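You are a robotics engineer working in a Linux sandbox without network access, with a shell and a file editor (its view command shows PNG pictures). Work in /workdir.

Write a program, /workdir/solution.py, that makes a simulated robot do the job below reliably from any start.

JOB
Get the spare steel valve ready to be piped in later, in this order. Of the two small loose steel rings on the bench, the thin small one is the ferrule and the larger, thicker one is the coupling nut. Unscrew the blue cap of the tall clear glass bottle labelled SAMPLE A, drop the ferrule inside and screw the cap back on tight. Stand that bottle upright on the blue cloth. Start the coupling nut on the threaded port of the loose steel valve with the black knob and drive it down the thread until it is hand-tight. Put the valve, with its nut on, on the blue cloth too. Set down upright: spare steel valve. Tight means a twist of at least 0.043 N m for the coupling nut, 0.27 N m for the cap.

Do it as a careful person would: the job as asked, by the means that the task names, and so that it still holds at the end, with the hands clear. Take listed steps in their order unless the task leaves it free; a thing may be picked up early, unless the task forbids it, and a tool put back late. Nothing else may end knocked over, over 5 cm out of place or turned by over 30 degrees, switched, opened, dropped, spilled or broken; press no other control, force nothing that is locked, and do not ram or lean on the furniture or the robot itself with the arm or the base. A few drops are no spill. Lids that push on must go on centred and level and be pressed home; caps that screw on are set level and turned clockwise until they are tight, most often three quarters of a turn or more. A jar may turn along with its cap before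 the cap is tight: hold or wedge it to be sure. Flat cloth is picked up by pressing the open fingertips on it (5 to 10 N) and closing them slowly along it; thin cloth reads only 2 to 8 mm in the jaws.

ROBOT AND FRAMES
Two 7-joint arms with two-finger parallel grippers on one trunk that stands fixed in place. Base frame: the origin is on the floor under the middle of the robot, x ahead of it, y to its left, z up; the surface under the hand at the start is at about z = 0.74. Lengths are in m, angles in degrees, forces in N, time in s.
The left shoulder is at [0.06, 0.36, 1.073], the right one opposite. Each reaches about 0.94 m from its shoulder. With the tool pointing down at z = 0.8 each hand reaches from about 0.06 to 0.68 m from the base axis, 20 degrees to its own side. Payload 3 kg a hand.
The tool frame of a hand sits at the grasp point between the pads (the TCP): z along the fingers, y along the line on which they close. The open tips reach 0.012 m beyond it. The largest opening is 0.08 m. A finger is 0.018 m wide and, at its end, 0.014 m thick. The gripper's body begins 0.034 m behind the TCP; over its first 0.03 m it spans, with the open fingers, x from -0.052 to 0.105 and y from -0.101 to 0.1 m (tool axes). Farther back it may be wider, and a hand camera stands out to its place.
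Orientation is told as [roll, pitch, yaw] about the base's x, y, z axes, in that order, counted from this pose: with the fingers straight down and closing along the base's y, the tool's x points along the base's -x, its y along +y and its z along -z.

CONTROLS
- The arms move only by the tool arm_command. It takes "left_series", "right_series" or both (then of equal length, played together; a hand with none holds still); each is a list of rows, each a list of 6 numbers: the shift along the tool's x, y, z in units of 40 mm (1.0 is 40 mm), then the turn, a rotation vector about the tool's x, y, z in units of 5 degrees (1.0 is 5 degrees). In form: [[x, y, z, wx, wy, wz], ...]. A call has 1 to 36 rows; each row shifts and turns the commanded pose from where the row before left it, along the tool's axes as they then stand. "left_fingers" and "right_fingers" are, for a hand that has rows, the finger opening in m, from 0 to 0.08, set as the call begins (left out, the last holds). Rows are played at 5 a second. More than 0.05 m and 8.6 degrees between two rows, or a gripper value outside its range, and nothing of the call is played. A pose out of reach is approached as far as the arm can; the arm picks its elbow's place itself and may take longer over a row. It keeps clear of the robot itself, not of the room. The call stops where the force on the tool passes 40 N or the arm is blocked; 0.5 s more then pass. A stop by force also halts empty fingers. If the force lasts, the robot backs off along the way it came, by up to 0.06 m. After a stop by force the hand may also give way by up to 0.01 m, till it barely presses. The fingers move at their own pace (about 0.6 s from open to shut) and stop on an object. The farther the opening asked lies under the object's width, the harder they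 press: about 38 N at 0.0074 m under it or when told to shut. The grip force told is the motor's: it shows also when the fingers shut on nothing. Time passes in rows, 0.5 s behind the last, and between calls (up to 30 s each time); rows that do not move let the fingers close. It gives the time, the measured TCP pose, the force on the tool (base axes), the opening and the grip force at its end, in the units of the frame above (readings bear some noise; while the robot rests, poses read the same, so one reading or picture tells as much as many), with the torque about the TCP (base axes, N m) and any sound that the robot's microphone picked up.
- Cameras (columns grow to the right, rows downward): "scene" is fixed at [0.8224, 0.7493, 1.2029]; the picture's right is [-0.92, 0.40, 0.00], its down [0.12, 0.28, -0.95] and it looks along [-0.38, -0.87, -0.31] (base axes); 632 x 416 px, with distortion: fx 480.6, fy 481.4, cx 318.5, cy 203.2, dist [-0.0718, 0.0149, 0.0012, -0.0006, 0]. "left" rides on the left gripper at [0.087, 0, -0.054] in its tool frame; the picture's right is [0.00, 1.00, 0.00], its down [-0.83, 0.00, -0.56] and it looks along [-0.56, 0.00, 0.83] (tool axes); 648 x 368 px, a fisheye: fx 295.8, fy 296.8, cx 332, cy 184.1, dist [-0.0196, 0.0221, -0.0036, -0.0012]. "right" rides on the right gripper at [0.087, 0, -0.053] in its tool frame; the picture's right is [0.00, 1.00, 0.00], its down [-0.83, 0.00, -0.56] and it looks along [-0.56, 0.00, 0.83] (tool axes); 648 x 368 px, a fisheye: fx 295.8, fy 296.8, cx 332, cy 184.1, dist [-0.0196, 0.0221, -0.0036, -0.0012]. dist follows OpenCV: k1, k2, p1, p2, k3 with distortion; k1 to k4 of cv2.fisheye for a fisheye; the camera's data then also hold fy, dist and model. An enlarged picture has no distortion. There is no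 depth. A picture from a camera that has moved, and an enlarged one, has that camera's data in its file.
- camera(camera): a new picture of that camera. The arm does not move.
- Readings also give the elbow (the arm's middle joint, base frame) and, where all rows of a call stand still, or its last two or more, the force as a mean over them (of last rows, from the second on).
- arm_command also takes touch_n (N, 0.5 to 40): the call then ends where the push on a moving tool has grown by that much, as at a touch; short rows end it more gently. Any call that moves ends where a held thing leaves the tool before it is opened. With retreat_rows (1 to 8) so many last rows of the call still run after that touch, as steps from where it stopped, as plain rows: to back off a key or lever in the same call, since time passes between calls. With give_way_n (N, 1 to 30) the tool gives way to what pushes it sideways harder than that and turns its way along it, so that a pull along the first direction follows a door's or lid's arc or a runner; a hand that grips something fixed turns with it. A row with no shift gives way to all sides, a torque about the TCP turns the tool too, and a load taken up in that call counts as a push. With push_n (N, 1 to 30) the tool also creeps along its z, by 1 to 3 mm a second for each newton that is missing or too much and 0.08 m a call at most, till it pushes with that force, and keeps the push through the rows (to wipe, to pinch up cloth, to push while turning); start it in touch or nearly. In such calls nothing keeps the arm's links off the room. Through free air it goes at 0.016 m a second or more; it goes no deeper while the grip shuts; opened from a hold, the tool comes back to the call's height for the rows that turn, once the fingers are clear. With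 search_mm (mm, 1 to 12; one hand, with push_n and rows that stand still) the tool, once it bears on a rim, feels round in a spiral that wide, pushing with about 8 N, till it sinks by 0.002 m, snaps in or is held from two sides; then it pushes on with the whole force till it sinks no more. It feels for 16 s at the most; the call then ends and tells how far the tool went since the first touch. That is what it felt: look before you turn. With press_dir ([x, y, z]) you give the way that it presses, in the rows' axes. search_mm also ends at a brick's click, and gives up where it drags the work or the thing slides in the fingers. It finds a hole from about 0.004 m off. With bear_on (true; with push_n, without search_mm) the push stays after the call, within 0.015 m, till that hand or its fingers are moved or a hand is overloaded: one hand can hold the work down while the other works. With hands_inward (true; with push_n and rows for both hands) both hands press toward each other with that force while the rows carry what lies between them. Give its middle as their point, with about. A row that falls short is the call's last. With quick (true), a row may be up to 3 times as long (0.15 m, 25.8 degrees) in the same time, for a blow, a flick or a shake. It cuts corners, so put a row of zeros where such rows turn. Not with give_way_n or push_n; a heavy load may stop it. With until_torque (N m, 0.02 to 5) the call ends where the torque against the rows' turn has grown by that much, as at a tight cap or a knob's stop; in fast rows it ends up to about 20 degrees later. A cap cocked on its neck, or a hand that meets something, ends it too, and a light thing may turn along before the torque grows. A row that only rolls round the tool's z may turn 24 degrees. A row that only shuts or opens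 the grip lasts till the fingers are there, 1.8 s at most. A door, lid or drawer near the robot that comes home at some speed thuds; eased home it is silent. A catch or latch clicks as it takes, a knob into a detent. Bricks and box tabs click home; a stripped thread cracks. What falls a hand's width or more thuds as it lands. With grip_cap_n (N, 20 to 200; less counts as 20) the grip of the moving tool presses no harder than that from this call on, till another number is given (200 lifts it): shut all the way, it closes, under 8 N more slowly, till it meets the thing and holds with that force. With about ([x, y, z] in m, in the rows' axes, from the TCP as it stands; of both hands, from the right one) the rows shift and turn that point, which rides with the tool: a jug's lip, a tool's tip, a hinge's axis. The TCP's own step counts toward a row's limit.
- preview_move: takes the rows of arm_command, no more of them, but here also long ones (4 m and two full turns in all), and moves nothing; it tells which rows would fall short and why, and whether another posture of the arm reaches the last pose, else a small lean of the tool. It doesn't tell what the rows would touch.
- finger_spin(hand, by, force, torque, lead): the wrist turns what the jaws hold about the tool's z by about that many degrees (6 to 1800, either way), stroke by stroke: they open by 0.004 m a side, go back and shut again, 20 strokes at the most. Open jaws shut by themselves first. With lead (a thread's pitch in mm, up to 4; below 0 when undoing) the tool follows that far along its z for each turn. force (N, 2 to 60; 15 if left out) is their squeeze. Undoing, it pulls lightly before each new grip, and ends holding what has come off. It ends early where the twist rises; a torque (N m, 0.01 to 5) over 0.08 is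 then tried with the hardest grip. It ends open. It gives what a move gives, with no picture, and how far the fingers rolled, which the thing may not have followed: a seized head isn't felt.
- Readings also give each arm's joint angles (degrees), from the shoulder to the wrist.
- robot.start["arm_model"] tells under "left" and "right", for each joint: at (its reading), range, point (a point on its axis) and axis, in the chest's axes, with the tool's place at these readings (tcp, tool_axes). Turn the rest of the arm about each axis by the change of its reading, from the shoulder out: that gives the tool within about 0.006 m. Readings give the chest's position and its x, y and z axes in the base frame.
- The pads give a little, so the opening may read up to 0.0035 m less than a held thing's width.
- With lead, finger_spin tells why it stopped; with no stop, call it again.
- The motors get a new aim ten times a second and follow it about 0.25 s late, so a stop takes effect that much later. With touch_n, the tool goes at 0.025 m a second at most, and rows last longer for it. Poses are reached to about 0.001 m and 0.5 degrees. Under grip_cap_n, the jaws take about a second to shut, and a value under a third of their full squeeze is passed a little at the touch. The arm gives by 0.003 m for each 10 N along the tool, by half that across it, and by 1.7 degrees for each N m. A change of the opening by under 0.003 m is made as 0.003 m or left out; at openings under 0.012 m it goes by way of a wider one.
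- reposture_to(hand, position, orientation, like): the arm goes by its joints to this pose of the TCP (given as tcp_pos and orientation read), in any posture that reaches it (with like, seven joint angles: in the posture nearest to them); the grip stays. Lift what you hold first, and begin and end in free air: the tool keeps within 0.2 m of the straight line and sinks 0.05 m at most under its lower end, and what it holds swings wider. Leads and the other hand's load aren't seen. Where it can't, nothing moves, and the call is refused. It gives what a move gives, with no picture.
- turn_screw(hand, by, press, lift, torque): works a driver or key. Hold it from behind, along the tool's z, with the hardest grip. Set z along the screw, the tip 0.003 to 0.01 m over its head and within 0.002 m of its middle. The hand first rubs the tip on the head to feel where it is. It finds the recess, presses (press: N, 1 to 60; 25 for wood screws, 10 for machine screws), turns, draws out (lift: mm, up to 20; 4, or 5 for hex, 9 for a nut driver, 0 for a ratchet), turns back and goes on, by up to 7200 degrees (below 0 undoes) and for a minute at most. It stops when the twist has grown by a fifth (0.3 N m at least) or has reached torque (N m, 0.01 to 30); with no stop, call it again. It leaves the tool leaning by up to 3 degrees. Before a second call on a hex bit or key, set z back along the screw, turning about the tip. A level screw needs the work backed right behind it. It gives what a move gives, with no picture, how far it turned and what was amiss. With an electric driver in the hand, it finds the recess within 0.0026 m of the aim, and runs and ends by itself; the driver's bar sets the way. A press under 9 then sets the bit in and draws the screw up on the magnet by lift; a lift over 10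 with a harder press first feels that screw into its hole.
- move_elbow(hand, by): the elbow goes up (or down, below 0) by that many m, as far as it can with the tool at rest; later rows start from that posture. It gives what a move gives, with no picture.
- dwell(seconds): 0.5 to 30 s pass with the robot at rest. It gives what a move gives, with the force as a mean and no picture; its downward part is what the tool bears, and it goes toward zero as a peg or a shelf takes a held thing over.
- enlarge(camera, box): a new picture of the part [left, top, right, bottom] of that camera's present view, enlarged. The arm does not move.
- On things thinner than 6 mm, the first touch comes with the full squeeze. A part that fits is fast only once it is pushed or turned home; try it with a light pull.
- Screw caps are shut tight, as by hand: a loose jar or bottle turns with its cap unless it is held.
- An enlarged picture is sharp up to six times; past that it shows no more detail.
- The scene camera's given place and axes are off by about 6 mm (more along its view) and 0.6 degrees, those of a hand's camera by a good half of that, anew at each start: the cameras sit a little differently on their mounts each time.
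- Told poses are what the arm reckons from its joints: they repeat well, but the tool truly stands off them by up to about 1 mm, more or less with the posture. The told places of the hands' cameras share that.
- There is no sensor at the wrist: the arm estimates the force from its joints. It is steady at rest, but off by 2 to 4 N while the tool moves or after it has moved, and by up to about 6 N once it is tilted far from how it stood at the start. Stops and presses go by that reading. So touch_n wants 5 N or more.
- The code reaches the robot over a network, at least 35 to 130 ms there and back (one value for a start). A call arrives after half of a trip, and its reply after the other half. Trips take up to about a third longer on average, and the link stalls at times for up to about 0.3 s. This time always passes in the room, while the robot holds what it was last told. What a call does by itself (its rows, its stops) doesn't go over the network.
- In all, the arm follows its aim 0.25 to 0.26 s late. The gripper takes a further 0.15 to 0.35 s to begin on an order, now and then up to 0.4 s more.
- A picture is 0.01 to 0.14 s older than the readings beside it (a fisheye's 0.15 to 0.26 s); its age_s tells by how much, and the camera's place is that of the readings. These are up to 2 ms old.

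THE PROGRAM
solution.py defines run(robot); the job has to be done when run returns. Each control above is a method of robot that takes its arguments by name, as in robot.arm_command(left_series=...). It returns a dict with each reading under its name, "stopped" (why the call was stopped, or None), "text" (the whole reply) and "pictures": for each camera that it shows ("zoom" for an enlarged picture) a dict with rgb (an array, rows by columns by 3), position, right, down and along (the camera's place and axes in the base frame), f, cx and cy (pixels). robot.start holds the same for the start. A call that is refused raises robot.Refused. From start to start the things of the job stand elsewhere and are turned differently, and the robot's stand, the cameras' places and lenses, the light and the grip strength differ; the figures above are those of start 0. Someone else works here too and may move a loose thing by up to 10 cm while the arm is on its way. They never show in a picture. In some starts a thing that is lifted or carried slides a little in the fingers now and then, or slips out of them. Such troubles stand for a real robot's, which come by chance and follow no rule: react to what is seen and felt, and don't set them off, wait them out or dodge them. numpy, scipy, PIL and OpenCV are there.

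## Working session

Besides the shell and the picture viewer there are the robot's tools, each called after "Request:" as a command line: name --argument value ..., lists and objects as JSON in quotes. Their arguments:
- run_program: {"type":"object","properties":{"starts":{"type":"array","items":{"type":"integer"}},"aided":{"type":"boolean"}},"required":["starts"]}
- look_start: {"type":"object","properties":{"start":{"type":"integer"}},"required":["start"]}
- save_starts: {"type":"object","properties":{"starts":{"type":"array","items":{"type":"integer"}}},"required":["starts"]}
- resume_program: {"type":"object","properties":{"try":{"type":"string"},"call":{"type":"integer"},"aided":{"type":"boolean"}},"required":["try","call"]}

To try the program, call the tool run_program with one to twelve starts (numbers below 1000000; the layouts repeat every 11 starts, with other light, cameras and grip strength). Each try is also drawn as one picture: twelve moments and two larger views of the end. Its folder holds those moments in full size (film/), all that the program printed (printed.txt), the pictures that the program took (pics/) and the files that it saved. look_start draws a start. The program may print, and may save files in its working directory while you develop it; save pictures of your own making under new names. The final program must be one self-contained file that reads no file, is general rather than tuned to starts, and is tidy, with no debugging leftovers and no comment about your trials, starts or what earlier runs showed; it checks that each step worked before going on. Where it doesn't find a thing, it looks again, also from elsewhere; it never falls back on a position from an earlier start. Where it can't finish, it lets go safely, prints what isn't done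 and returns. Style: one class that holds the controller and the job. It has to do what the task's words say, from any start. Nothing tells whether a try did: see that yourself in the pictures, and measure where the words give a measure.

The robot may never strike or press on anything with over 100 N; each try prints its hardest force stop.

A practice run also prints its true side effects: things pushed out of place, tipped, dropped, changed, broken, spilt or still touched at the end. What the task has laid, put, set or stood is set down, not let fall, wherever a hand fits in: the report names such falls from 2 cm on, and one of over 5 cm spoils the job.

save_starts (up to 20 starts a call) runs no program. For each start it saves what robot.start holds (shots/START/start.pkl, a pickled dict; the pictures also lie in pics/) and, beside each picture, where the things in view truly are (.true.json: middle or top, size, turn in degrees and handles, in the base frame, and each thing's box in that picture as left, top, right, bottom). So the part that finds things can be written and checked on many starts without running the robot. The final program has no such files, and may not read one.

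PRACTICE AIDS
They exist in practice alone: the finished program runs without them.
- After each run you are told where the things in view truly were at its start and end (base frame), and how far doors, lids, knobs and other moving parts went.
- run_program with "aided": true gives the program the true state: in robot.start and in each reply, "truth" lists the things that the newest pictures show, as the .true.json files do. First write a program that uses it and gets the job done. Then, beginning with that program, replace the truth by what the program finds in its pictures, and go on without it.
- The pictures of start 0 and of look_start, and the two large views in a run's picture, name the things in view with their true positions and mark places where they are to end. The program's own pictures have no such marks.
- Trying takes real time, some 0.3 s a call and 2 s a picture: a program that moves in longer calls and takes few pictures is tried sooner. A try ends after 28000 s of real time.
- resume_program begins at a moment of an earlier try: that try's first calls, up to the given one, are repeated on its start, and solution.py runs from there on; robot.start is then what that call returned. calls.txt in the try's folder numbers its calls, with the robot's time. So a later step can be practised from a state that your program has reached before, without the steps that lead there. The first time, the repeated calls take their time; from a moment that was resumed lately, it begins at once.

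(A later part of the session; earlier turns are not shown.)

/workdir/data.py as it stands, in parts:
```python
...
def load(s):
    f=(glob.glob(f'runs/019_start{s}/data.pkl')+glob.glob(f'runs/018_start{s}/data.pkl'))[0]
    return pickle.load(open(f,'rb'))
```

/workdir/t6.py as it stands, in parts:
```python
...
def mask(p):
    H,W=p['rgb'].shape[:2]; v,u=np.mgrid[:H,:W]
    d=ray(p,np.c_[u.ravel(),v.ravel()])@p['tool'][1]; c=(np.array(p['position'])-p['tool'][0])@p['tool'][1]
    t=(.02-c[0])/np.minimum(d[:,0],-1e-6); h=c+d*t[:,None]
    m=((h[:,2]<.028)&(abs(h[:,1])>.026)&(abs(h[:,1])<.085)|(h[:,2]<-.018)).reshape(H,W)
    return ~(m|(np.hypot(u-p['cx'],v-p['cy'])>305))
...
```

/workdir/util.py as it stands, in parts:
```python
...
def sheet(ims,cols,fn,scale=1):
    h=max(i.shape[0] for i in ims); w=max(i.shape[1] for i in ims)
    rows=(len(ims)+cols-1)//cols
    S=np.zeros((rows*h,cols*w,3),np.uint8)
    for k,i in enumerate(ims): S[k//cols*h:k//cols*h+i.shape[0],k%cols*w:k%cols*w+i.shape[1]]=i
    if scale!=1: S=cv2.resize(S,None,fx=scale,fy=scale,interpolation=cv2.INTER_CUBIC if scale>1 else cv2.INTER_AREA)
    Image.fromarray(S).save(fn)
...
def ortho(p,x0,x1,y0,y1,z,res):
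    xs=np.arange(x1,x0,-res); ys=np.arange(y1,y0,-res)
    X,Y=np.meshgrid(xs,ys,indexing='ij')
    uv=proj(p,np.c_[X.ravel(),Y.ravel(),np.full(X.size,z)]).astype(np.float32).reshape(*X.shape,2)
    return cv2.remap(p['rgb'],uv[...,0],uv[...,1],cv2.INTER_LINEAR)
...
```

View /workdir/start0/pics/000_scene.png

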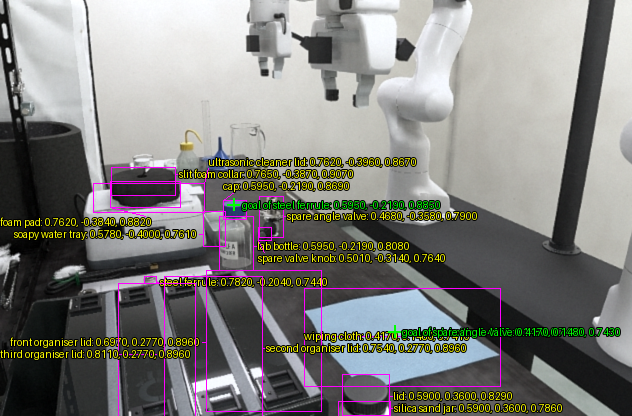

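```bash
cd /workdir; for f in e3 e4 e5 e6 e7 e8 e9 e10 e11 e13; do echo "#### $f"; cat $f.py; done
```

```text
#### e3
def run(robot):
    b=B(robot)
    az=np.arctan2(.145,.89); u=np.array([np.cos(az),np.sin(az),0]); S=np.array([.06,-.36,0]); A=np.degrees(az)
    R=ori(180+A,47,A)
    b.go('right',(S+u*.87+[0,0,.78],R),step=.005,turn=2)
    b.go('right',(S+u*.875+[0,0,.76],R),step=.005)
    b.go('right',(S+u*.875+[0,0,.750],R),step=.002,touch_n=5)
    z=b.pose('right')[0][2]+.001
    b.go('right',(S+u*.88+[0,0,z],R),step=.002)
    b.go('right',(S+u*.8885+[0,0,z],R),step=.002); print(b.last['text'][-400:])
    b.pic('right')
    b.zoom('right',[.95,-.215,.75],.06)
    b.grip('right',0.,3,grip_cap_n=20)
    b.zoom('right',[.95,-.215,.75],.06)
    p,R=b.pose('right')
    b.go('right',(p+[-.01,0,.01],R),(p+[-.05,0,.015],R),step=.005)
    b.zoom('right',b.pose('right')[0],.06)
#### e4
def run(robot):
    b=B(robot)
    c=np.array([.46,-.092,0])
    b.go('right',([.46,-.25,1.05],ori(90)))
    A=-95; u=np.array([np.cos(np.radians(A)),np.sin(np.radians(A)),0])
    R=ori(A-180,88,A)
    b.go('left',(c-u*.12+[0,0,.95],R)); b.extra()
    b.go('left',(c-u*.09+[0,0,.83],R),step=.02); b.extra()
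    b.go('left',(c-u*.09+[0,0,.78],R),touch_n=6,step=.005); b.extra()
    z=b.pose('left')[0][2]+.004
    b.go('left',(c-u*.07+[0,0,z],R),step=.01); b.extra()
    b.pic('left')
    b.go('left',(c-u*.004+[0,0,z],R),step=.005); b.extra()
    b.grip('left',0,3)
    b.pic('left'); b.tr('cap','lab bottle')
    b.go('right',(c+[0,0,1.0],ori(90)))
    b.go('right',(c+[0,0,.876],ori(90)),step=.01); b.extra()
    b.pic('right')
    b.zoom('scene',c-u*.1+[0,0,.87],.4)
    for sg in (1,-1):
        print(robot.preview_move(right_series=[[0,0,0,0,0,sg]]*26)['text'])
#### e5
def run(robot):
    b=B(robot); h='right'
    p,R=b.pose(h)
    b.go(h,([.46,-.092,.92],ori(-30)))
    b.go(h,([.46,-.092,.874],ori(-30)),step=.01)
    b.grip(h,0.,3)
    b.turn(h,-15,3); b.pic('scene'); b.tr('cap','lab bottle')
    for N in (10,20,30):
        b.turn(h,-.01,.002,push_n=N)
        for i in range(2):
            b.turn(h,-15,3,push_n=N); b.pic('scene'); b.tr('cap','lab bottle')
    b.turn(h,-60,6,push_n=10); b.pic('scene'); b.tr('cap','lab bottle')
#### e6
def run(robot):
    b=B(robot); h='right'
    c=np.array([.46,-.092,.876]); Y=85
    b.go(h,(c,ori(Y-55)),fingers=.06)
    b.grip(h,0,3)
    b.turn(h,-110,6,dz=-.0012)
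    for k in range(7):
        b.pic('left'); b.tr('cap')
        p,R=b.pose(h)
        b.go(h,(p+[0,0,.008],R),step=.002); b.show('left')
        b.pic('left'); b.tr('cap','lab bottle')
        if b.last[h+'_wrist_force'][2]>-3: break
        b.go(h,(p,R),step=.004)
        b.grip(h,.058,2)
        b.go(h,(p,ori(Y-55)))
        b.grip(h,0,2)
        b.turn(h,-110,7,dz=-.0012)
    b.go(h,(p+[0,0,.04],R),step=.004,touch_n=8)
    b.pic('left'); b.tr('cap','lab bottle'); b.pic(h)
#### e7
def run(robot):
    b=B(robot); h='right'
    c=np.array([.46,-.092,0]); Y=85
    p,R=b.pose('left'); b.go('left',(p-[0,0,.004],R),step=.002)
    b.go(h,(c+[0,0,.92],ori(Y+55)))
    b.pic('left'); b.tr('cap','lab bottle')
    b.go(h,(c+[0,0,.87],ori(Y+55)),step=.003,touch_n=6); b.extra()
    b.pic('left'); b.tr('cap','lab bottle')
    for k in range(5):
        o=b.turn(h,110,5,push_n=5,until_torque=.45)
        b.pic('left'); b.tr('cap','lab bottle')
        if o['stopped']: break
        p,R=b.pose(h)
        b.grip(h,.058,2)
        b.go(h,(c+[0,0,p[2]],ori(Y+55)))
        b.grip(h,0,2)
    b.show('left')
    for i in range(3):
        b.turn(h,2,1); b.show('left')
    b.pic('left'); b.tr('cap','lab bottle')
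    b.grip(h,.058,2); b.show('left')
    b.pic('left'); b.tr('cap','lab bottle')
#### e8
def run(robot):
    b=B(robot); h='right'; b.q=True
    p,R=b.pose(h)
    b.go(h,([.81,-.22,.765],R),step=.01); b.extra()
    b.go(h,([.81,-.22,.752],R),step=.002,touch_n=5)
    b.grip(h,.06,2,grip_cap_n=200)
    b.go(h,([.80,-.22,.80],R),([.80,-.22,.85],ori(189)))
    b.pic(h); b.tr('coupling nut')
    n=[np.array(t['centre']) for t in b.last['truth'] if t['name']=='coupling nut'][0]
    b.go(h,([n[0],n[1],.80],ori(189)),([n[0],n[1],.756],ori(189)),step=.01); b.extra()
    b.grip(h,0,2); b.pic(h); b.tr('coupling nut')
    b.go(h,([n[0]-.02,n[1],.78],ori(189)),([.6,-.27,.8],ori(150)),([.5,-.33,.89],ori(120)),([.378,-.392,.88],ori(90)),step=.02); b.extra()
    b.pic(h); b.tr('coupling nut','spare angle valve')
    b.zoom('scene',[.378,-.392,.83],.12)
    b.q=False
    b.go(h,([.378,-.392,.858],ori(90)),step=.005)
    b.grip(h,0,3,push_n=8,search_mm=4); b.extra()
    b.zoom('scene',[.378,-.392,.83],.12);b.tr('coupling nut','spare angle valve')
#### e9
def run(robot):
    b=B(robot); h='right'
    c=np.array([.378,-.392,0])
    def see(): b.pic('scene'); b.pic(h); b.tr('coupling nut','spare angle valve')
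    b.go(h,(c+[0,0,.862],ori(170)))
    b.go(h,(c+[0,0,.845],ori(170)),step=.002,touch_n=5); see()
    for k in range(8):
        o=b.turn(h,180,7.5,push_n=6,until_torque=.3); see()
        if o['stopped']: break
        p,R=b.pose(h)
        b.grip(h,.045,2)
        b.go(h,(c+[0,0,p[2]],ori(170)))
        b.grip(h,0,2)
    b.zoom('scene',[.378,-.392,.83],.12)
#### e10
def run(robot):
    b=B(robot); h='right'; b.q=True
    def carry(src,dst,z,y0,y1):
        b.go(h,([*src,z+.08],ori(y0))); b.go(h,([*src,z],ori(y0)),step=.01)
        b.grip(h,0,2)
        b.go(h,([*src,z+.008],ori(y0)),step=.004)
        b.go(h,([*dst,z+.008],ori(y1)),step=.015); b.extra()
        b.go(h,([*dst,z-.005],ori(y1)),step=.002,touch_n=5)
        b.grip(h,.08,2); b.go(h,([*dst,z+.1],ori(y1)))
    b.go('left',([.35,.35,1.15],ori(0)))
    carry(b.true('cap')[:2],[.44,.15],.874,90,90)
    W=np.array([.36,-.17,0])
    b.go(h,([.42,-.3,1.0],ori(90)))
    carry(b.true('spare angle valve')[:2],W[:2],.838,90,90)
    b.go(h,([.6,-.25,1.05],ori(180)))
    R=ori(190,12,10)
    b.go(h,([.83,-.215,.86],R)); b.pic(h); b.tr('coupling nut')
    n=[np.array(t['centre']) for t in b.last['truth'] if t['name']=='coupling nut'][0]
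    b.go(h,([n[0]-.002,n[1],.756],R),step=.01,fingers=.06); b.grip(h,0,2)
    b.go(h,([n[0]-.004,n[1],.764],R),([.74,-.17,.764],R),step=.01)
    b.go(h,([.74,-.17,.75],R),step=.002,touch_n=5); b.grip(h,.06,2)
    b.go(h,([.74,-.17,.82],ori(190))); b.pic(h); b.tr('coupling nut')
    n=[np.array(t['centre']) for t in b.last['truth'] if t['name']=='coupling nut'][0]
    b.go(h,([n[0],n[1],.756],ori(190)),step=.01); b.grip(h,0,2)
    b.go(h,([.7,-.17,.80],ori(190)),([.5,-.3,.9],ori(95)),step=.02)
    A=-85; u=np.array([np.cos(np.radians(A)),np.sin(np.radians(A)),0])
    R=ori(A-180,94,A)
    b.go('left',(W-u*.06+[0,0,1.0],ori(A-180,80,A))); b.extra()
    b.go('left',(W-u*.05+[0,0,.816],R),step=.015,touch_n=8,fingers=.05); b.extra()
    b.go('left',(W-u*.005+[0,0,.816],R),step=.005,touch_n=8); b.extra()
    b.pic('left'); b.tr('spare angle valve')
    b.grip('left',0,3)
    b.pic('left'); b.tr('spare angle valve')
    b.go(h,(W+[0,0,.89],ori(95)),step=.02); b.extra()
    b.go(h,(W+[0,0,.864],ori(95)),step=.005,touch_n=6); b.extra()
    b.pic('left'); b.pic(h); b.tr('spare angle valve','coupling nut')
    b.zoom('scene',W+[0,0.03,.85],.25)
#### e11
def run(robot):
    b=B(robot); h='right'; b.q=True
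    def carry(src,dst,z,y0,y1):
        b.go(h,([*src,z+.08],ori(y0))); b.go(h,([*src,z],ori(y0)),step=.01)
        b.grip(h,0,2)
        b.go(h,([*src,z+.008],ori(y0)),step=.004)
        b.go(h,([*dst,z+.008],ori(y1)),step=.015); b.extra()
        b.go(h,([*dst,z-.005],ori(y1)),step=.002,touch_n=5)
        b.grip(h,.08,2); b.go(h,([*dst,z+.1],ori(y1)))
    b.go('left',([.35,.35,1.15],ori(0)))
    carry(b.true('cap')[:2],[.39,.16],.874,90,90)
    W=np.array([.39,-.25,0])
    b.go(h,([.42,-.3,1.0],ori(90)))
    carry(b.true('spare angle valve')[:2],W[:2],.838,90,90)
    b.go(h,([.6,-.25,1.05],ori(180)))
    R=ori(190,12,10)
    b.go(h,([.83,-.215,.86],R)); b.pic(h); b.tr('coupling nut')
    n=[np.array(t['centre']) for t in b.last['truth'] if t['name']=='coupling nut'][0]
    b.go(h,([n[0]-.002,n[1],.756],R),step=.01,fingers=.06); b.grip(h,0,2)
    b.go(h,([n[0]-.004,n[1],.764],R),([.74,-.17,.764],R),step=.01)
    b.go(h,([.74,-.17,.75],R),step=.002,touch_n=5); b.grip(h,.06,2)
    b.go(h,([.74,-.17,.82],ori(190))); b.pic(h); b.tr('coupling nut')
    n=[np.array(t['centre']) for t in b.last['truth'] if t['name']=='coupling nut'][0]
    b.go(h,([n[0],n[1],.756],ori(190)),step=.01); b.grip(h,0,2)
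    b.go(h,([.7,-.17,.80],ori(190)),([.5,-.36,.92],ori(100)),step=.02)
    A=-80; u=np.array([np.cos(np.radians(A)),np.sin(np.radians(A)),0])
    R=ori(A-180,94,A)
    b.go('left',(W-u*.06+[0,0,1.0],ori(A-180,80,A))); b.extra()
    b.go('left',(W-u*.05+[0,0,.816],R),step=.015,touch_n=8,fingers=.05); b.extra()
    b.go('left',(W-u*.005+[0,0,.816],R),step=.005,touch_n=8); b.extra()
    b.pic('left'); b.tr('spare angle valve')
    b.grip('left',0,3)
    b.pic('left'); b.tr('spare angle valve')
    b.go(h,(W+[0,0,.89],ori(100)),step=.02); b.extra()
    b.go(h,(W+[0,0,.864],ori(100)),step=.005,touch_n=6); b.extra()
    b.pic('left'); b.pic(h); b.tr('spare angle valve','coupling nut')
    b.zoom('scene',W+[0,0.03,.85],.25)
#### e13
def run(robot):
    b=B(robot); h='right'
    c=np.array([.389,-.2496,.841])
    def see(): b.pic('left'); b.tr('coupling nut','spare angle valve')
    def regrip(y):
        b.grip(h,.045,2); b.go(h,(c,ori(y))); b.grip(h,0,2)
    regrip(100)
    for t in (.1,.15,.2,.3,.45,.7,1.0):
        print('--- t',t)
        o=b.turn(h,20,2,until_torque=t); see()
    regrip(70)
    for t in (.1,.2,.3,.45,.7,1.0):
        print('--- undo t',t)
        o=b.turn(h,-16,2,until_torque=t); see()
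        if not o['stopped']: break
```

```bash
cd /workdir; cat > lay.py <<'E'
from util import *
O=pickle.load(open('v/cal.pkl','rb'))
for s in range(11):
    D,T,x=O[s]; c=T['wiping cloth']; sh=c[:2]-[.417,.148]
    def f(n): return np.round(T[n][:2],3)
    k=T['spare valve knob'][:2]-T['spare angle valve'][:2]
    print(s,'shift',np.round(sh,2),'bottle',f('lab bottle'),'valve',f('spare angle valve'),'knob az',round(np.degrees(np.arctan2(k[1],k[0]))),'fer',f('steel ferrule'),'nut',np.round(np.array([.9,-.165])+sh,3))
print(sorted(O[0][1]))
E
python lay.py; cat runs/015_start1/printed.txt | cut -c1-230 | head -60
```

```text
0 shift [0. 0.] bottle [ 0.595 -0.219] valve [ 0.468 -0.358] knob az 53 fer [ 0.782 -0.204] nut [ 0.9   -0.165]
1 shift [-0.05 -0.05] bottle [ 0.49  -0.218] valve [ 0.39  -0.497] knob az 144 fer [ 0.853 -0.144] nut [ 0.85  -0.215]
2 shift [-0.05 -0.05] bottle [ 0.513 -0.234] valve [ 0.309 -0.197] knob az 39 fer [ 0.726 -0.148] nut [ 0.85  -0.215]
3 shift [-0.05 -0.15] bottle [ 0.541 -0.294] valve [ 0.299 -0.269] knob az -109 fer [ 0.676 -0.379] nut [ 0.85  -0.315]
4 shift [-0.05 -0.05] bottle [ 0.504 -0.075] valve [ 0.337 -0.397] knob az 134 fer [ 0.79  -0.121] nut [ 0.85  -0.215]
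5 shift [-0.05 -0.05] bottle [ 0.481 -0.086] valve [ 0.384 -0.412] knob az 13 fer [ 0.68  -0.129] nut [ 0.85  -0.215]
6 shift [ 0.  -0.2] bottle [ 0.587 -0.384] valve [ 0.439 -0.269] knob az -171 fer [ 0.731 -0.294] nut [ 0.9   -0.365]
7 shift [-0.05 -0.05] bottle [ 0.544 -0.224] valve [ 0.393 -0.484] knob az -70 fer [ 0.725 -0.13 ] nut [ 0.85  -0.215]
8 shift [0. 0.] bottle [ 0.555 -0.252] valve [ 0.434 -0.324] knob az 78 fer [ 0.787 -0.148] nut [ 0.9   -0.165]
9 shift [ 0.  -0.1] bottle [ 0.54  -0.239] valve [ 0.348 -0.418] knob az 145 fer [ 0.707 -0.332] nut [ 0.9   -0.265]
10 shift [ 0.05 -0.05] bottle [ 0.592 -0.28 ] valve [ 0.378 -0.392] knob az 10 fer [ 0.81  -0.155] nut [ 0.95  -0.215]
['cap', 'coupling nut', 'fibre crumb', 'foam pad', 'front organiser lid', 'lab bottle', 'lab thermometer', 'lid', 'lower rod holder', 'lower rod holder bolt', 'marker pen', 'measuring jug', 'method sheet', 'second organiser lid', 'silica gel jar', 'silica sand jar', 'slit foam collar', 'small quartz wool tuft', 'soapy water tray', 'spare angle valve', 'spare lead plug', 'spare valve knob', 'steel ferrule', 'third organiser lid', 'tied mains lead', 'twist tie', 'ultrasonic cleaner', 'ultrasonic cleaner lid', 'ultrasonic cleaner start key', 'wiping cloth']
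[3.2] left go [0.35 0.35 1.15] -> [0.3504, 0.3494, 1.1497] [0.0, 0.0, 0.0] F [-1.2, 0.6, 0.6] T [-0.11, -0.24, -0.09] w 0.0801 0.0 q [13.2, -50.8, -8.2, 149.6, -6.4, 80.9, 9.0]
[6.2] right go [ 0.49  -0.218  0.954] -> [0.4902, -0.218, 0.9534] [0.0, 0.0, 90.2] F [-1.0, -2.3, 2.2] T [0.29, -0.15, 0.11] w 0.0801 0.1 q [12.0, -5.8, 6.3, 144.6, 0.9, 41.0, -72.6]
[8.5] right go [ 0.49  -0.218  0.874] -> [0.4895, -0.2186, 0.8741] [-0.1, -0.1, 90.0] F [0.0, -1.8, 0.7] T [0.3, -0.05, 0.17] w 0.0801 0.0 q [11.8, 5.1, 6.2, 146.8, -1.0, 28.1, -71.0]
[10.6] right grip 0 -> [0.4898, -0.2185, 0.8741] [0.0, -0.1, 90.0] F [0.8, -1.7, 0.3] T [0.3, 0.01, 0.17] w 0.047 33.4 q [11.8, 5.1, 6.2, 146.7, -1.0, 28.2, -71.0]
[11.7] right go [ 0.49  -0.218  0.882] -> [0.4896, -0.2184, 0.8815] [0.0, -0.1, 90.0] F [0.1, 0.9, -1.5] T [0.02, -0.09, 0.05] w 0.047 33.9 q [11.8, 3.9, 6.3, 146.7, -0.7, 29.4, -71.2]
[17.7] right go [0.39  0.16  0.882] -> [0.3918, 0.1608, 0.8813] [0.0, 0.0, 90.0] F [0.0, -0.5, -2.6] T [0.16, -0.11, -0.02] w 0.047 33.3 q [40.2, 27.3, 18.1, 112.2, -12.3, 42.3, -24.4]
STOP arm_command stopped in row 6 (right hand): the force on the tool changed by as much as was asked; the commanded pose now lies on the row's line, as far along as the tool got
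[19.5] right go [0.39  0.16  0.869] -> [0.3906, 0.1608, 0.8753] [0.0, 0.0, 90.0] F [-0.7, -1.1, -0.3] T [0.32, -0.06, 0.17] w 0.047 33.1 q [40.4, 27.9, 18.0, 112.4, -12.5, 41.6, -24.2]
[20.9] right grip 0.08 -> [0.3901, 0.1601, 0.8752] [0.0, -0.1, 90.0] F [-1.8, -1.4, 1.4] T [0.32, -0.19, 0.11] w 0.0801 0.0 q [40.4, 27.8, 18.0, 112.6, -12.5, 41.5, -24.2]
[22.3] right go [0.39  0.16  0.974] -> [0.39, 0.1604, 0.974] [0.0, -0.1, 90.0] F [1.1, -0.7, -0.3] T [0.2, 0.01, 0.15] w 0.0801 0.0 q [38.3, 18.6, 20.8, 110.0, -8.1, 52.8, -27.0]
[25.4] right go [ 0.42 -0.3   1.  ] -> [0.4188, -0.301, 1.0022] [0.1, 0.1, 89.8] F [-0.1, -0.9, -0.5] T [0.24, -0.15, 0.16] w 0.0801 0.1 q [13.8, -27.4, -4.6, 157.1, -2.8, 50.4, -78.3]
[27.4] right go [ 0.39  -0.497  0.918] -> [0.3896, -0.4966, 0.9182] [-0.1, 0.2, 89.9] F [0.0, -1.6, 1.6] T [0.28, -0.02, 0.12] w 0.0801 0.1 q [-0.5, -18.3, -24.8, 163.1, -13.8, 34.2, -102.5]
[29.8] right go [ 0.39  -0.497  0.838] -> [0.3902, -0.497, 0.8384] [-0.2, 0.3, 89.9] F [-1.0, 1.2, 1.0] T [-0.05, -0.18, 0.17] w 0.0801 0.1 q [4.8, -0.4, -27.6, 163.9, -1.5, 16.3, -111.3]
[31.6] right grip 0 -> [0.3894, -0.4971, 0.8381] [0.2, 0.1, 90.3] F [-0.7, -1.9, 1.4] T [0.34, -0.1, 0.11] w 0.0255 33.5 q [4.8, -0.4, -27.6, 163.7, -1.2, 16.8, -112.0]
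[32.7] right go [ 0.39  -0.497  0.846] -> [0.3904, -0.4974, 0.8466] [-0.2, -0.3, 89.8] F [-0.2, -0.8, -2.2] T [0.16, -0.14, 0.06] w 0.0255 33.2 q [4.3, -2.5, -27.7, 163.9, -2.6, 18.2, -110.7]
[36.8] right go [ 0.39  -0.25   0.846] -> [0.39, -0.2493, 0.8445] [-0.1, 0.1, 89.9] F [-0.6, -1.0, -1.7] T [0.11, -0.1, 0.22] w 0.0255 33.0 q [21.9, -3.0, -3.5, 165.5, -1.1, 17.5, -70.5]
STOP arm_command stopped in row 5 (right hand): the force on the tool changed by as much as was asked; the commanded pose now lies on the row's line, as far along as the tool got
[38.5] right go [ 0.39  -0.25   0.833] -> [0.3899, -0.2491, 0.8382] [-0.1, 0.1, 89.9] F [0.6, -0.2, -1.7] T [0.12, 0.01, 0.1] w 0.0255 33.6 q [21.9, -1.5, -3.4, 165.4, -0.9, 16.1, -70.7]
[40.3] right grip 0.08 -> [0.3901, -0.249, 0.8382] [-0.1, 0.1, 89.9] F [0.5, -0.2, 1.6] T [0.12, 0.03, 0.11] w 0.0801 0.1 q [21.9, -1.5, -3.4, 165.4, -0.9, 16.1, -70.7]
[41.6] right go [ 0.39  -0.25   0.938] -> [0.3904, -0.2505, 0.9381] [-0.2, 0.1, 89.9] F [-1.3, -0.5, 2.1] T [0.14, -0.11, 0.0] w 0.0801 0.0 q [21.2, -22.1, -3.2, 164.0, -2.2, 37.9, -69.9]
[45.0] right go [ 0.6  -0.25  1.05] -> [0.6008, -0.249, 1.0489] [-0.1, -0.5, -179.8] F [-1.0, -1.8, -0.6] T [0.25, -0.22, 0.16] w 0.0801 0.1 q [27.5, 2.3, -16.1, 119.0, 1.0, 59.2, -169.3]
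[47.4] right go [ 0.83  -0.215  0.86 ] -> [0.8302, -0.2154, 0.8602] [0.1, 12.3, -169.9] F [-0.8, -0.4, 2.0] T [0.19, -0.19, 0.15] w 0.0801 0.1 q [17.9, 51.3, -9.8, 76.0, 10.6, 41.3, -184.8]
   T coupling nut [0.85, -0.215, 0.748] [0.034, 0.032, 0.015] -90.0 0 [0.74, 0.755]
[50.4] right go [ 0.848 -0.215  0.756] -> [0.8482, -0.2147, 0.7568] [0.1, 12.1, -170.0] F [0.1, 1.1, -0.1] T [-0.01, 0.07, -0.01] w 0.0599 0.1 q [16.1, 67.4, -8.7, 62.2, 11.5, 39.0, -184.6]
[52.5] right grip 0 -> [0.848, -0.2144, 0.7565] [0.1, 12.1, -170.0] F [-0.7, 1.0, 0.2] T [-0.01, 0.0, -0.04] w 0.0322 32.4 q [16.1, 67.4, -8.7, 62.3, 11.5, 39.0, -184.6]
[55.8] right go [ 0.74  -0.17   0.764] -> [0.7396, -0.1702, 0.7642] [0.0, 11.5, -170.0] F [-1.2, -2.5, -0.7] T [0.32, -0.15, 0.25] w 0.0322 33.1 q [24.3, 49.4, -8.9, 96.3, 12.3, 23.7, -181.6]
STOP arm_command stopped in row 8 (right hand): the force on the tool changed by as much as was asked; the commanded pose now lies on the row's line, as far along as the tool got
[57.9] right go [ 0.74 -0.17  0.75] -> [0.7404, -0.1699, 0.7564] [-0.3, 12.0, -170.1] F [-1.5, -2.1, 1.9] T [0.25, -0.12, 0.18] w 0.0322 33.1 q [23.8, 50.4, -8.2, 96.0, 12.4, 22.4, -181.7]
[59.4] right grip 0.06 -> [0.7403, -0.1699, 0.7564] [-0.3, 12.0, -170.1] F [-1.3, -2.1, 1.1] T [0.26, -0.13, 0.18] w 0.0602 0.0 q [23.8, 50.4, -8.2, 96.0, 12.3, 22.4, -181.7]
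[60.4] right go [ 0.74 -0.17  0.82] -> [0.739, -0.1702, 0.8201] [0.4, 0.3, -170.0] F [-1.7, -1.6, -0.3] T [0.27, -0.11, 0.12] w 0.0602 0.1 q [23.4, 46.0, -9.3, 88.6, 8.7, 45.8, -179.2]
   T coupling nut [0.742, -0.169, 0.748] [0.034, 0.032, 0.015] -91.0 0 [0.74, 0.755]
[62.6] right go [ 0.742 -0.169  0.756] -> [0.742, -0.1691, 0.7559] [0.0, 0.0, -170.0] F [-1.1, -0.9, 1.2] T [0.24, -0.11, 0.12] w 0.0602 0.0 q [23.0, 54.0, -8.9, 84.6, 10.8, 42.3, -180.3]
[64.3] right grip 0 -> [0.7418, -0.1689, 0.756] [-0.2, -0.2, -169.9] F [-0.4, -0.1, 1.9] T [0.13, -0.17, 0.1] w 0.0322 33.2 q [22.8, 54.0, -8.7, 84.4, 10.8, 42.5, -180.4]
[68.9] right go [ 0.5  -0.36  0.92] -> [0.4996, -0.3595, 0.919] [0.0, 0.1, 99.8] F [0.1, -1.0, 0.6] T [0.3, -0.04, 0.1] w 0.0322 33.2 q [33.5, -4.0, -33.9, 148.4, -4.1, 35.0, -96.7]
[75.1] left go [ 0.3796 -0.1909  1.    ] -> [0.3787, -0.1905, 0.9999] [0.6, 79.9, 100.7] F [-1.8, -1.5, -2.9] T [-0.32, -0.11, 0.17] w 0.0801 0.0 q [44.8, 12.0, 10.9, 129.5, 145.3, 44.8, 19.3]
[83.2] left go [ 0.3813 -0.2008  0.816 ] -> [0.383, -0.2003, 0.8163] [-177.1, 86.0, -77.1] F [-1.9, -2.2, -2.4] T [-0.15, -0.21, 0.13] w 0.0501 0.1 q [45.4, 44.3, 6.0, 122.2, 149.0, 80.1, 3.2]
[85.8] left go [ 0.3891 -0.2451  0.816 ] -> [0.3886, -0.2456, 0.8161] [-177.3, 86.1, -77.4] F [-1.9, 0.1, -4.4] T [-0.36, -0.15, 0.26] w 0.0501 0.0 q [47.0, 47.7, 7.6, 114.0, 150.8, 75.0, 3.8]
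   T spare angle valve [0.393, -0.249, 0.79] [0.081, 0.072, 0.1] -39.0 0 [0.74, 0.84]
[87.6] left grip 0 -> [0.389, -0.2456, 0.8166] [179.2, 85.8, -80.7] F [-1.6, -0.4, -2.0] T [-0.34, -0.09, 0.31] w 0.0224 33.4 q [46.9, 47.7, 7.7, 114.0, 150.8, 75.2, 3.9]
   T spare angle valve [0.392, -0.25, 0.79] [0.081, 0.072, 0.1] -42.0 0 [0.74, 0.84]
[90.0] right go [ 0.39 -0.25  0.89] -> [0.3901, -0.2504, 0.8907] [-0.1, 0.1, 99.9] F [-1.1, -1.7, 0.0] T [0.37, -0.25, 0.27] w 0.0322 32.4 q [40.2, -14.2, -24.8, 165.3, -12.9, 28.2, -72.5]
[91.8] right go [ 0.39  -0.25   0.864] -> [0.3905, -0.2504, 0.8642] [0.3, -0.2, 99.9] F [-1.1, -1.8, -0.6] T [0.21, -0.11, 0.15] w 0.0322 33.1 q [42.3, -8.1, -26.3, 165.3, -8.7, 22.5, -75.7]
   T spare angle valve [0.392, -0.25, 0.79] [0.081, 0.072, 0.1] -42.0 0 [0.74, 0.84]
   T coupling nut [0.39, -0.25, 0.856] [0.034, 0.032, 0.015] 179.0 1 [0.848, 0.864]
```

```bash
cd /workdir; cat > top.py <<'E'
from t6 import *
ims=[]
for s in [0,3,6,1]:
    D,T,x=O[s]; V=[p for p in D if p['tag']=='s']; box=(.2,1.05,-.7,.35); res=.0016
    os_=np.array([np.where(ortho(dict(p,rgb=mask(p).astype(np.uint8)),*box,.74,res)[...,None]>0,ortho(p,*box,.74,res),np.nan) for p in V])
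    med=np.nan_to_num(np.nanmedian(os_,0)).astype(np.uint8).copy()
    for xx in np.arange(.3,1.05,.1):
        r=int((box[1]-xx)/res); cv2.line(med,(0,r),(8,r),(255,255,0)); cv2.putText(med,f'{xx:.1f}',(10,r+4),0,.4,(255,255,0))
    for yy in np.arange(-.6,.35,.1):
        c=int((box[3]-yy)/res); cv2.line(med,(c,0),(c,8),(255,255,0)); cv2.putText(med,f'{yy:.1f}',(c-12,20),0,.4,(255,255,0))
    for n in ['lab bottle','spare angle valve','steel ferrule']:
        P=T[n]; cv2.circle(med,(int((box[3]-P[1])/res),int((box[1]-P[0])/res)),int({'l':.035,'s':.02}[n[0]]/res),(255,0,0))
    ims.append(med)
sheet(ims,2,'v/s.png')
E
python top.py 2>/dev/null
```

```text
(no output)
```

View /workdir/v/s.png

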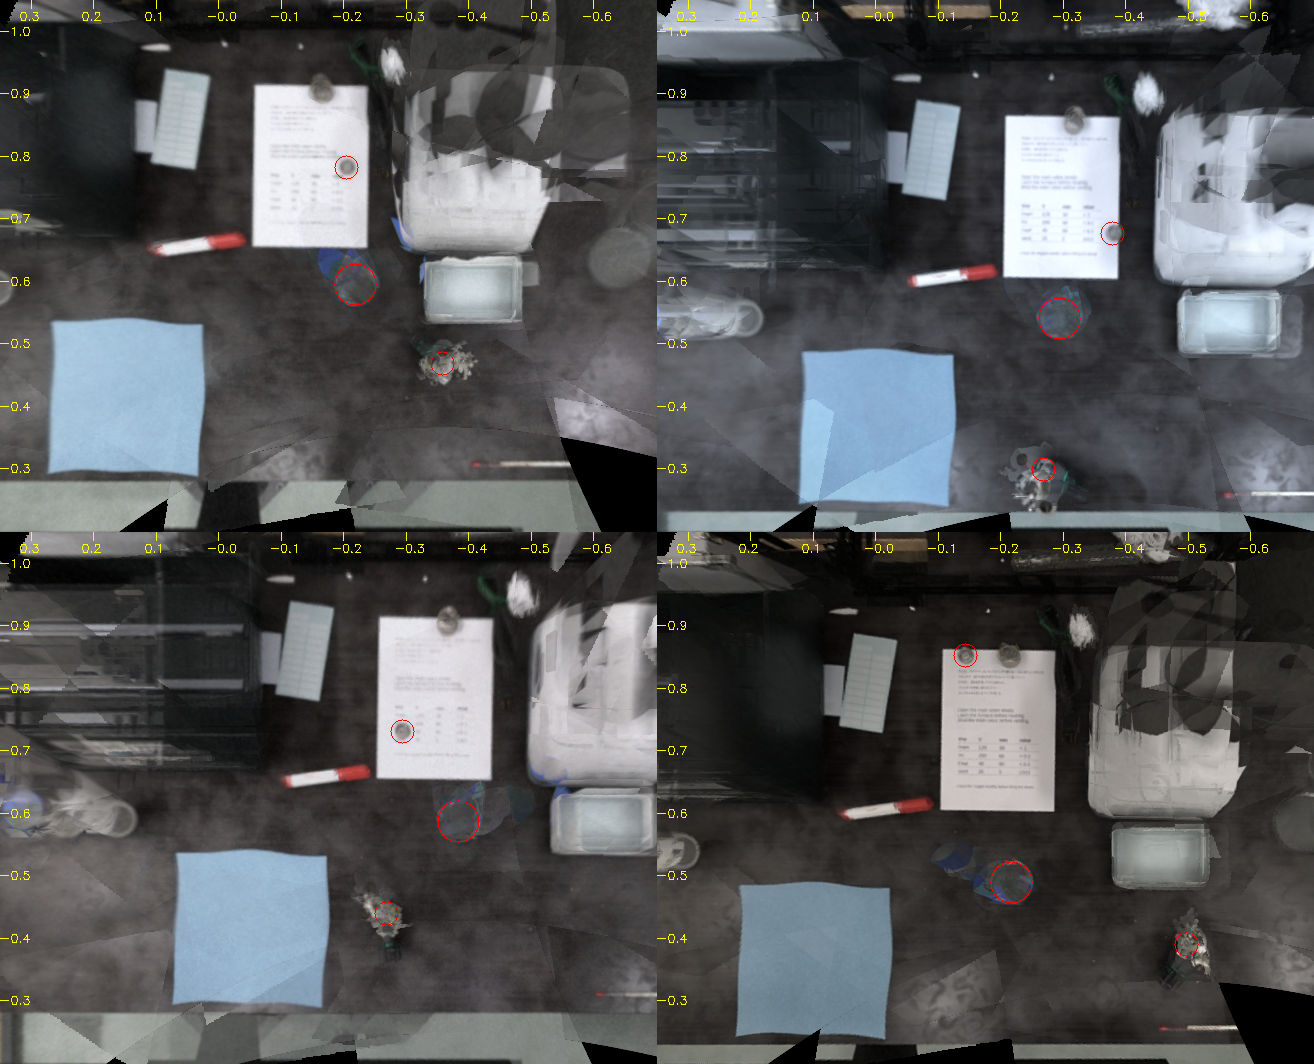

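```bash
cd /workdir; for r in 007 008 009 010; do echo "## $r"; head -c 300 runs/${r}_start10/printed.txt | head -2 | cut -c1-150; done; echo; grep -l "until\|torque" runs/0*/printed.txt; cut -c1-200 runs/009_start10/printed.txt | head -50
```

```text
## 007
[24.9] right go [ 0.46  -0.092  0.92 ] -> [0.4604, -0.0907, 0.9204] [0.0, 0.1, -30.3] F [-1.4, -0.6, 0.3] T [0.08, -0.15, 0.0] w 0.0798 0.1 q [21.8, 2
[26.5] right go [ 0.46  -0.092  0.874] -> [0.4601, -0.0922, 0.8738] [0.0, 0.1, -30.0] F [-0.9, 0.6, 0.9] T [-0.02, 
## 008
[22.5] right go [ 0.46 -0.25  1.05] -> [0.4594, -0.2498, 1.0491] [-0.2, -0.1, 90.0] F [-0.4, 0.2, 0.0] T [0.08, 0.04, 0.03] w 0.0798 0.1 q [16.8, -21.
[27.9] left go [0.4705 0.0275 0.95  ] -> [0.4704, 0.0276, 0.9503] [-1.1, 88.1, 84.1] F [3.6, 0.9, 6.2] T [0.78, -0.
## 009
[45.4] right go [ 0.46  -0.092  0.876] -> [0.4597, -0.0924, 0.8762] [0.2, -0.2, 29.8] F [-0.7, 0.7, -0.1] T [-0.23, 0.0, -0.01] w 0.0598 0.0
[47.0] right grip 0 -> [0.4596, -0.0923, 0.8762] [0.2, -0.2, 30.1] F [-0.7, -0.1, 0.6] T [-0.15, 0.0, 0.04] w 0.0462 36.5
## 010
[45.4] right go [ 0.46  -0.092  0.876] -> [0.4597, -0.0924, 0.8762] [0.2, -0.2, 29.8] F [-0.7, 0.7, -0.1] T [-0.23, 0.0, -0.01] w 0.0598 0.0
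[47.0] right grip 0 -> [0.4596, -0.0923, 0.8762] [0.2, -0.2, 30.1] F [-0.7, -0.1, 0.6] T [-0.15, 0.0, 0.04] w 0.0462 36.5

runs/002_start10/printed.txt
runs/003_start10/printed.txt
runs/005_start10/printed.txt
runs/011_start10/printed.txt
runs/016_start1/printed.txt
runs/017_start1/printed.txt
[45.4] right go [ 0.46  -0.092  0.876] -> [0.4597, -0.0924, 0.8762] [0.2, -0.2, 29.8] F [-0.7, 0.7, -0.1] T [-0.23, 0.0, -0.01] w 0.0598 0.0
[47.0] right grip 0 -> [0.4596, -0.0923, 0.8762] [0.2, -0.2, 30.1] F [-0.7, -0.1, 0.6] T [-0.15, 0.0, 0.04] w 0.0462 36.5
[47.9] right turn -5 -> [0.4598, -0.0923, 0.8763] [0.2, -0.2, 34.3] F [-1.3, 0.1, 0.3] T [-0.06, -0.03, -0.42] w 0.0462 37.5
[47.9] left -> [0.4598, -0.087, 0.7931] [8.9, 88.2, 94.8] F [4.0, 0.4, 5.5] T [0.77, -0.06, -0.06] w 0.0683 37.0
[48.9] right turn -5 -> [0.4599, -0.0924, 0.8763] [0.3, -0.2, 39.5] F [-0.4, 0.5, 0.2] T [-0.02, 0.01, -0.44] w 0.0462 37.2
[48.9] left -> [0.4599, -0.0871, 0.7931] [9.5, 88.2, 95.2] F [4.3, 0.4, 5.7] T [0.77, -0.06, -0.11] w 0.0683 37.4
[49.9] right turn -5 -> [0.4599, -0.0924, 0.8764] [0.2, -0.2, 44.5] F [-0.9, 1.1, -0.2] T [-0.1, 0.04, -0.17] w 0.0462 37.1
[49.9] left -> [0.4599, -0.087, 0.7931] [9.1, 88.2, 94.7] F [4.3, 0.5, 5.5] T [0.74, -0.04, -0.2] w 0.0683 37.1
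[50.8] right turn -5 -> [0.4598, -0.0923, 0.8764] [0.2, -0.2, 49.7] F [-0.7, 0.7, 0.4] T [-0.14, 0.09, -0.18] w 0.0462 37.1
[50.8] left -> [0.4598, -0.087, 0.7931] [8.9, 88.2, 94.2] F [4.2, 0.8, 5.6] T [0.75, -0.04, -0.32] w 0.0683 36.7
[54.4] right turn -90 -> [0.4599, -0.0929, 0.8775] [-0.1, -0.2, 140.1] F [1.5, 1.5, 0.7] T [-0.1, 0.17, -0.03] w 0.0462 37.1
   T lab bottle [0.46, -0.092, 0.808] [0.07, 0.07, 0.136] 125.0 0 [0.74, 0.876]
   T cap [0.459, -0.092, 0.87] [0.047, 0.047, 0.026] -125.0 0 [0.857, 0.883]
[55.6] right go [ 0.4599 -0.0929  0.8815] -> [0.4596, -0.0932, 0.8811] [-0.1, -0.1, 140.2] F [0.2, 0.6, -3.5] T [-0.1, 0.09, -0.04] w 0.0462 37.0
   T cap [0.459, -0.093, 0.873] [0.047, 0.047, 0.026] -125.0 0 [0.86, 0.887]
[58.3] right go [ 0.4599 -0.0929  0.9175] -> [0.4578, -0.095, 0.9039] [0.5, -0.3, 140.2] F [5.6, -1.7, -33.9] T [0.1, 0.0, 0.02] w 0.0458 36.6
   T lab bottle [0.459, -0.096, 0.834] [0.07, 0.07, 0.136] 130.0 2 [0.765, 0.903]
   T cap [0.457, -0.095, 0.896] [0.047, 0.047, 0.026] -125.0 2 [0.882, 0.91]
```

```bash
cd /workdir; cut -c1-260 runs/016_start1/printed.txt | grep -v "^   T" | head -24; cut -c1-200 runs/008_start10/printed.txt | tail -14
```

```text
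[94.1] right go [ 0.392 -0.25   0.862] -> [0.3917, -0.249, 0.8615] [-0.2, 0.0, 134.9] F [-0.5, -1.0, 1.3] T [0.25, -0.03, 0.14] w 0.0322 32.7
STOP arm_command stopped in row 6 (right hand): the force on the tool changed by as much as was asked; the commanded pose now lies on the row's line, as far along as the tool got
[95.9] right go [ 0.392 -0.25   0.845] -> [0.3918, -0.2501, 0.8551] [-0.2, 0.0, 135.3] F [-1.4, -0.3, 1.1] T [0.12, -0.12, 0.24] w 0.0322 32.8
   > stopped in row 6 (right hand): the force on the tool changed by as much as was asked; the commanded pose now lies on the row's line, as far along as the tool got
STOP arm_command stopped in row 3 (right hand): it sank and bears again, or is held from two sides; the commanded pose is now the measured one
[101.8] right search -> [0.3888, -0.2496, 0.8461] [0.3, 0.3, 135.3] F [-0.7, -1.1, 1.2] T [0.28, -0.18, 0.19] w 0.0314 32.6
   > the right tool went since the first touch: [-0.003, 0.0004, -0.0092]
   > stopped in row 3 (right hand): it sank and bears again, or is held from two sides; the commanded pose is now the measured one
[104.9] right turn 70 -> [0.3887, -0.2497, 0.8457] [-0.2, 0.5, 65.3] F [-1.9, -1.9, 4.0] T [0.36, -0.19, 0.15] w 0.0314 33.4
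[104.9] left -> [0.3883, -0.2454, 0.8163] [175.0, 86.1, -85.0] F [-1.9, -2.5, -3.4] T [-0.26, 0.01, 0.32] w 0.0224 33.3
[106.7] right grip 0.045 -> [0.3886, -0.2497, 0.8456] [-0.3, 0.5, 65.3] F [-0.3, -1.7, 0.2] T [0.38, -0.16, 0.16] w 0.0454 0.1
[109.4] right go [ 0.3887 -0.2497  0.8457] -> [0.389, -0.2496, 0.8446] [-0.2, 0.0, 135.0] F [0.4, 0.4, 1.2] T [0.11, -0.05, 0.08] w 0.0454 0.0
[111.3] right grip 0 -> [0.389, -0.2496, 0.8446] [-0.2, 0.0, 134.8] F [0.6, 0.4, 1.3] T [0.13, -0.06, 0.08] w 0.0314 33.5
[114.0] right turn 70 -> [0.3893, -0.2497, 0.8442] [-0.5, -0.2, 64.9] F [-3.1, -4.2, 6.1] T [0.21, -0.24, -0.02] w 0.0314 32.5
[114.0] left -> [0.3886, -0.2453, 0.8164] [170.5, 86.2, -89.5] F [0.1, -1.9, -2.8] T [-0.21, 0.1, 0.35] w 0.0224 33.3
[115.8] right grip 0.045 -> [0.3892, -0.2499, 0.8432] [0.1, -0.3, 64.9] F [-1.2, -1.1, 1.4] T [0.2, -0.19, 0.02] w 0.0445 0.1
[118.4] right go [ 0.3893 -0.2497  0.8442] -> [0.3891, -0.2494, 0.8436] [0.2, 0.2, 135.3] F [-0.5, -0.6, 0.2] T [0.26, -0.23, 0.12] w 0.0445 0.0
[120.4] right grip 0 -> [0.389, -0.2495, 0.8436] [0.3, 0.2, 135.1] F [-0.7, -2.0, -0.4] T [0.34, -0.19, 0.1] w 0.0314 32.9
[123.4] right turn 70 -> [0.3891, -0.2496, 0.8432] [-0.1, 0.4, 65.1] F [-2.8, -1.7, 4.0] T [0.21, -0.21, 0.11] w 0.0314 32.8
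[123.4] left -> [0.3882, -0.2452, 0.8163] [174.7, 86.2, -85.3] F [-1.7, -1.9, -3.0] T [0.0, -0.09, 0.24] w 0.0224 33.3
[125.4] right grip 0.045 -> [0.389, -0.2496, 0.8432] [-0.2, 0.4, 65.2] F [-0.5, -1.5, 1.3] T [0.21, -0.15, 0.13] w 0.0445 0.1
[128.1] right go [ 0.3891 -0.2496  0.8432] -> [0.3891, -0.2497, 0.8421] [0.1, -0.2, 134.9] F [-1.6, -1.9, 0.8] T [0.19, -0.11, 0.14] w 0.0445 0.2
[130.0] right grip 0 -> [0.389, -0.2496, 0.8421] [0.1, -0.2, 135.0] F [-1.8, -1.9, 0.8] T [0.18, -0.1, 0.13] w 0.0316 32.6
[132.7] right turn 70 -> [0.389, -0.2496, 0.8417] [-0.3, 0.0, 64.9] F [-1.3, -0.5, 5.1] T [0.18, 0.03, 0.16] w 0.0316 33.5
[27.9] left go [0.4705 0.0275 0.95  ] -> [0.4704, 0.0276, 0.9503] [-1.1, 88.1, 84.1] F [3.6, 0.9, 6.2] T [0.78, -0.11, -0.45] w 0.0801 0.1 q [40.2, 18.7, -22.7, 137.8, 104.5, 88.8, 25.8]
[29.9] left go [ 0.4678 -0.0023  0.83  ] -> [0.4674, -0.0021, 0.8299] [-1.2, 88.0, 83.8] F [4.5, 0.7, 5.3] T [0.68, -0.07, -0.65] w 0.0801 0.1 q [38.9, 39.0, -17.4, 128.7, 111.6, 93.3, 16.5]
STOP arm_command stopped in row 10 (left hand): the force on the tool changed by as much as was asked; the commanded pose now lies on the row's line, as far along as the tool got
[32.4] left go [ 0.4678 -0.0023  0.78  ] -> [0.468, -0.0028, 0.7904] [0.3, 87.8, 85.3] F [2.8, 1.1, 5.8] T [0.71, -0.17, -0.5] w 0.0801 0.1 q [37.4, 45.3, -15.7, 124.9, 112.5, 94.0, 14.1]
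   > stopped in row 10 (left hand): the force on the tool changed by as much as was asked; the commanded pose now lies on the row's line, as far along as the tool got
[33.3] left go [ 0.4661 -0.0223  0.7944] -> [0.4657, -0.0221, 0.7952] [0.9, 87.9, 85.8] F [2.8, 2.2, 5.1] T [0.59, -0.04, -0.42] w 0.0801 0.0 q [38.2, 44.7, -14.2, 124.4, 114.1, 92.3, 14.8]
[36.8] left go [ 0.4603 -0.088   0.7944] -> [0.4593, -0.0872, 0.7935] [0.3, 87.9, 85.2] F [3.3, 1.4, 6.1] T [0.81, 0.01, -0.46] w 0.0801 0.1 q [41.9, 46.2, -10.3, 119.7, 119.9, 87.1, 16.4]
[38.1] left grip 0 -> [0.4599, -0.0872, 0.7933] [8.2, 88.2, 93.2] F [3.8, 0.8, 5.9] T [0.74, -0.02, -0.5] w 0.0683 37.0 q [41.6, 46.4, -10.1, 119.5, 119.9, 87.4, 16.5]
   T lab bottle [0.46, -0.092, 0.808] [0.07, 0.07, 0.136] 124.0 0 [0.74, 0.876]
   T cap [0.46, -0.092, 0.869] [0.047, 0.047, 0.026] 124.0 0 [0.856, 0.882]
[39.9] right go [ 0.46  -0.092  1.   ] -> [0.4595, -0.0914, 1.0003] [-0.2, 0.2, 89.9] F [-0.1, -1.6, 0.0] T [0.3, -0.09, -0.06] w 0.0798 0.0 q [23.9, -6.1, 9.9, 136.9, 1.1, 49.0, -56.8]
[43.0] right go [ 0.46  -0.092  0.876] -> [0.46, -0.0918, 0.8755] [0.2, -0.1, 90.0] F [0.2, 0.0, 1.3] T [0.09, 0.14, -0.08] w 0.0798 0.0 q [23.8, 8.8, 9.7, 141.0, -2.5, 30.4, -54.4]
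every row is in reach
every row is in reach
```

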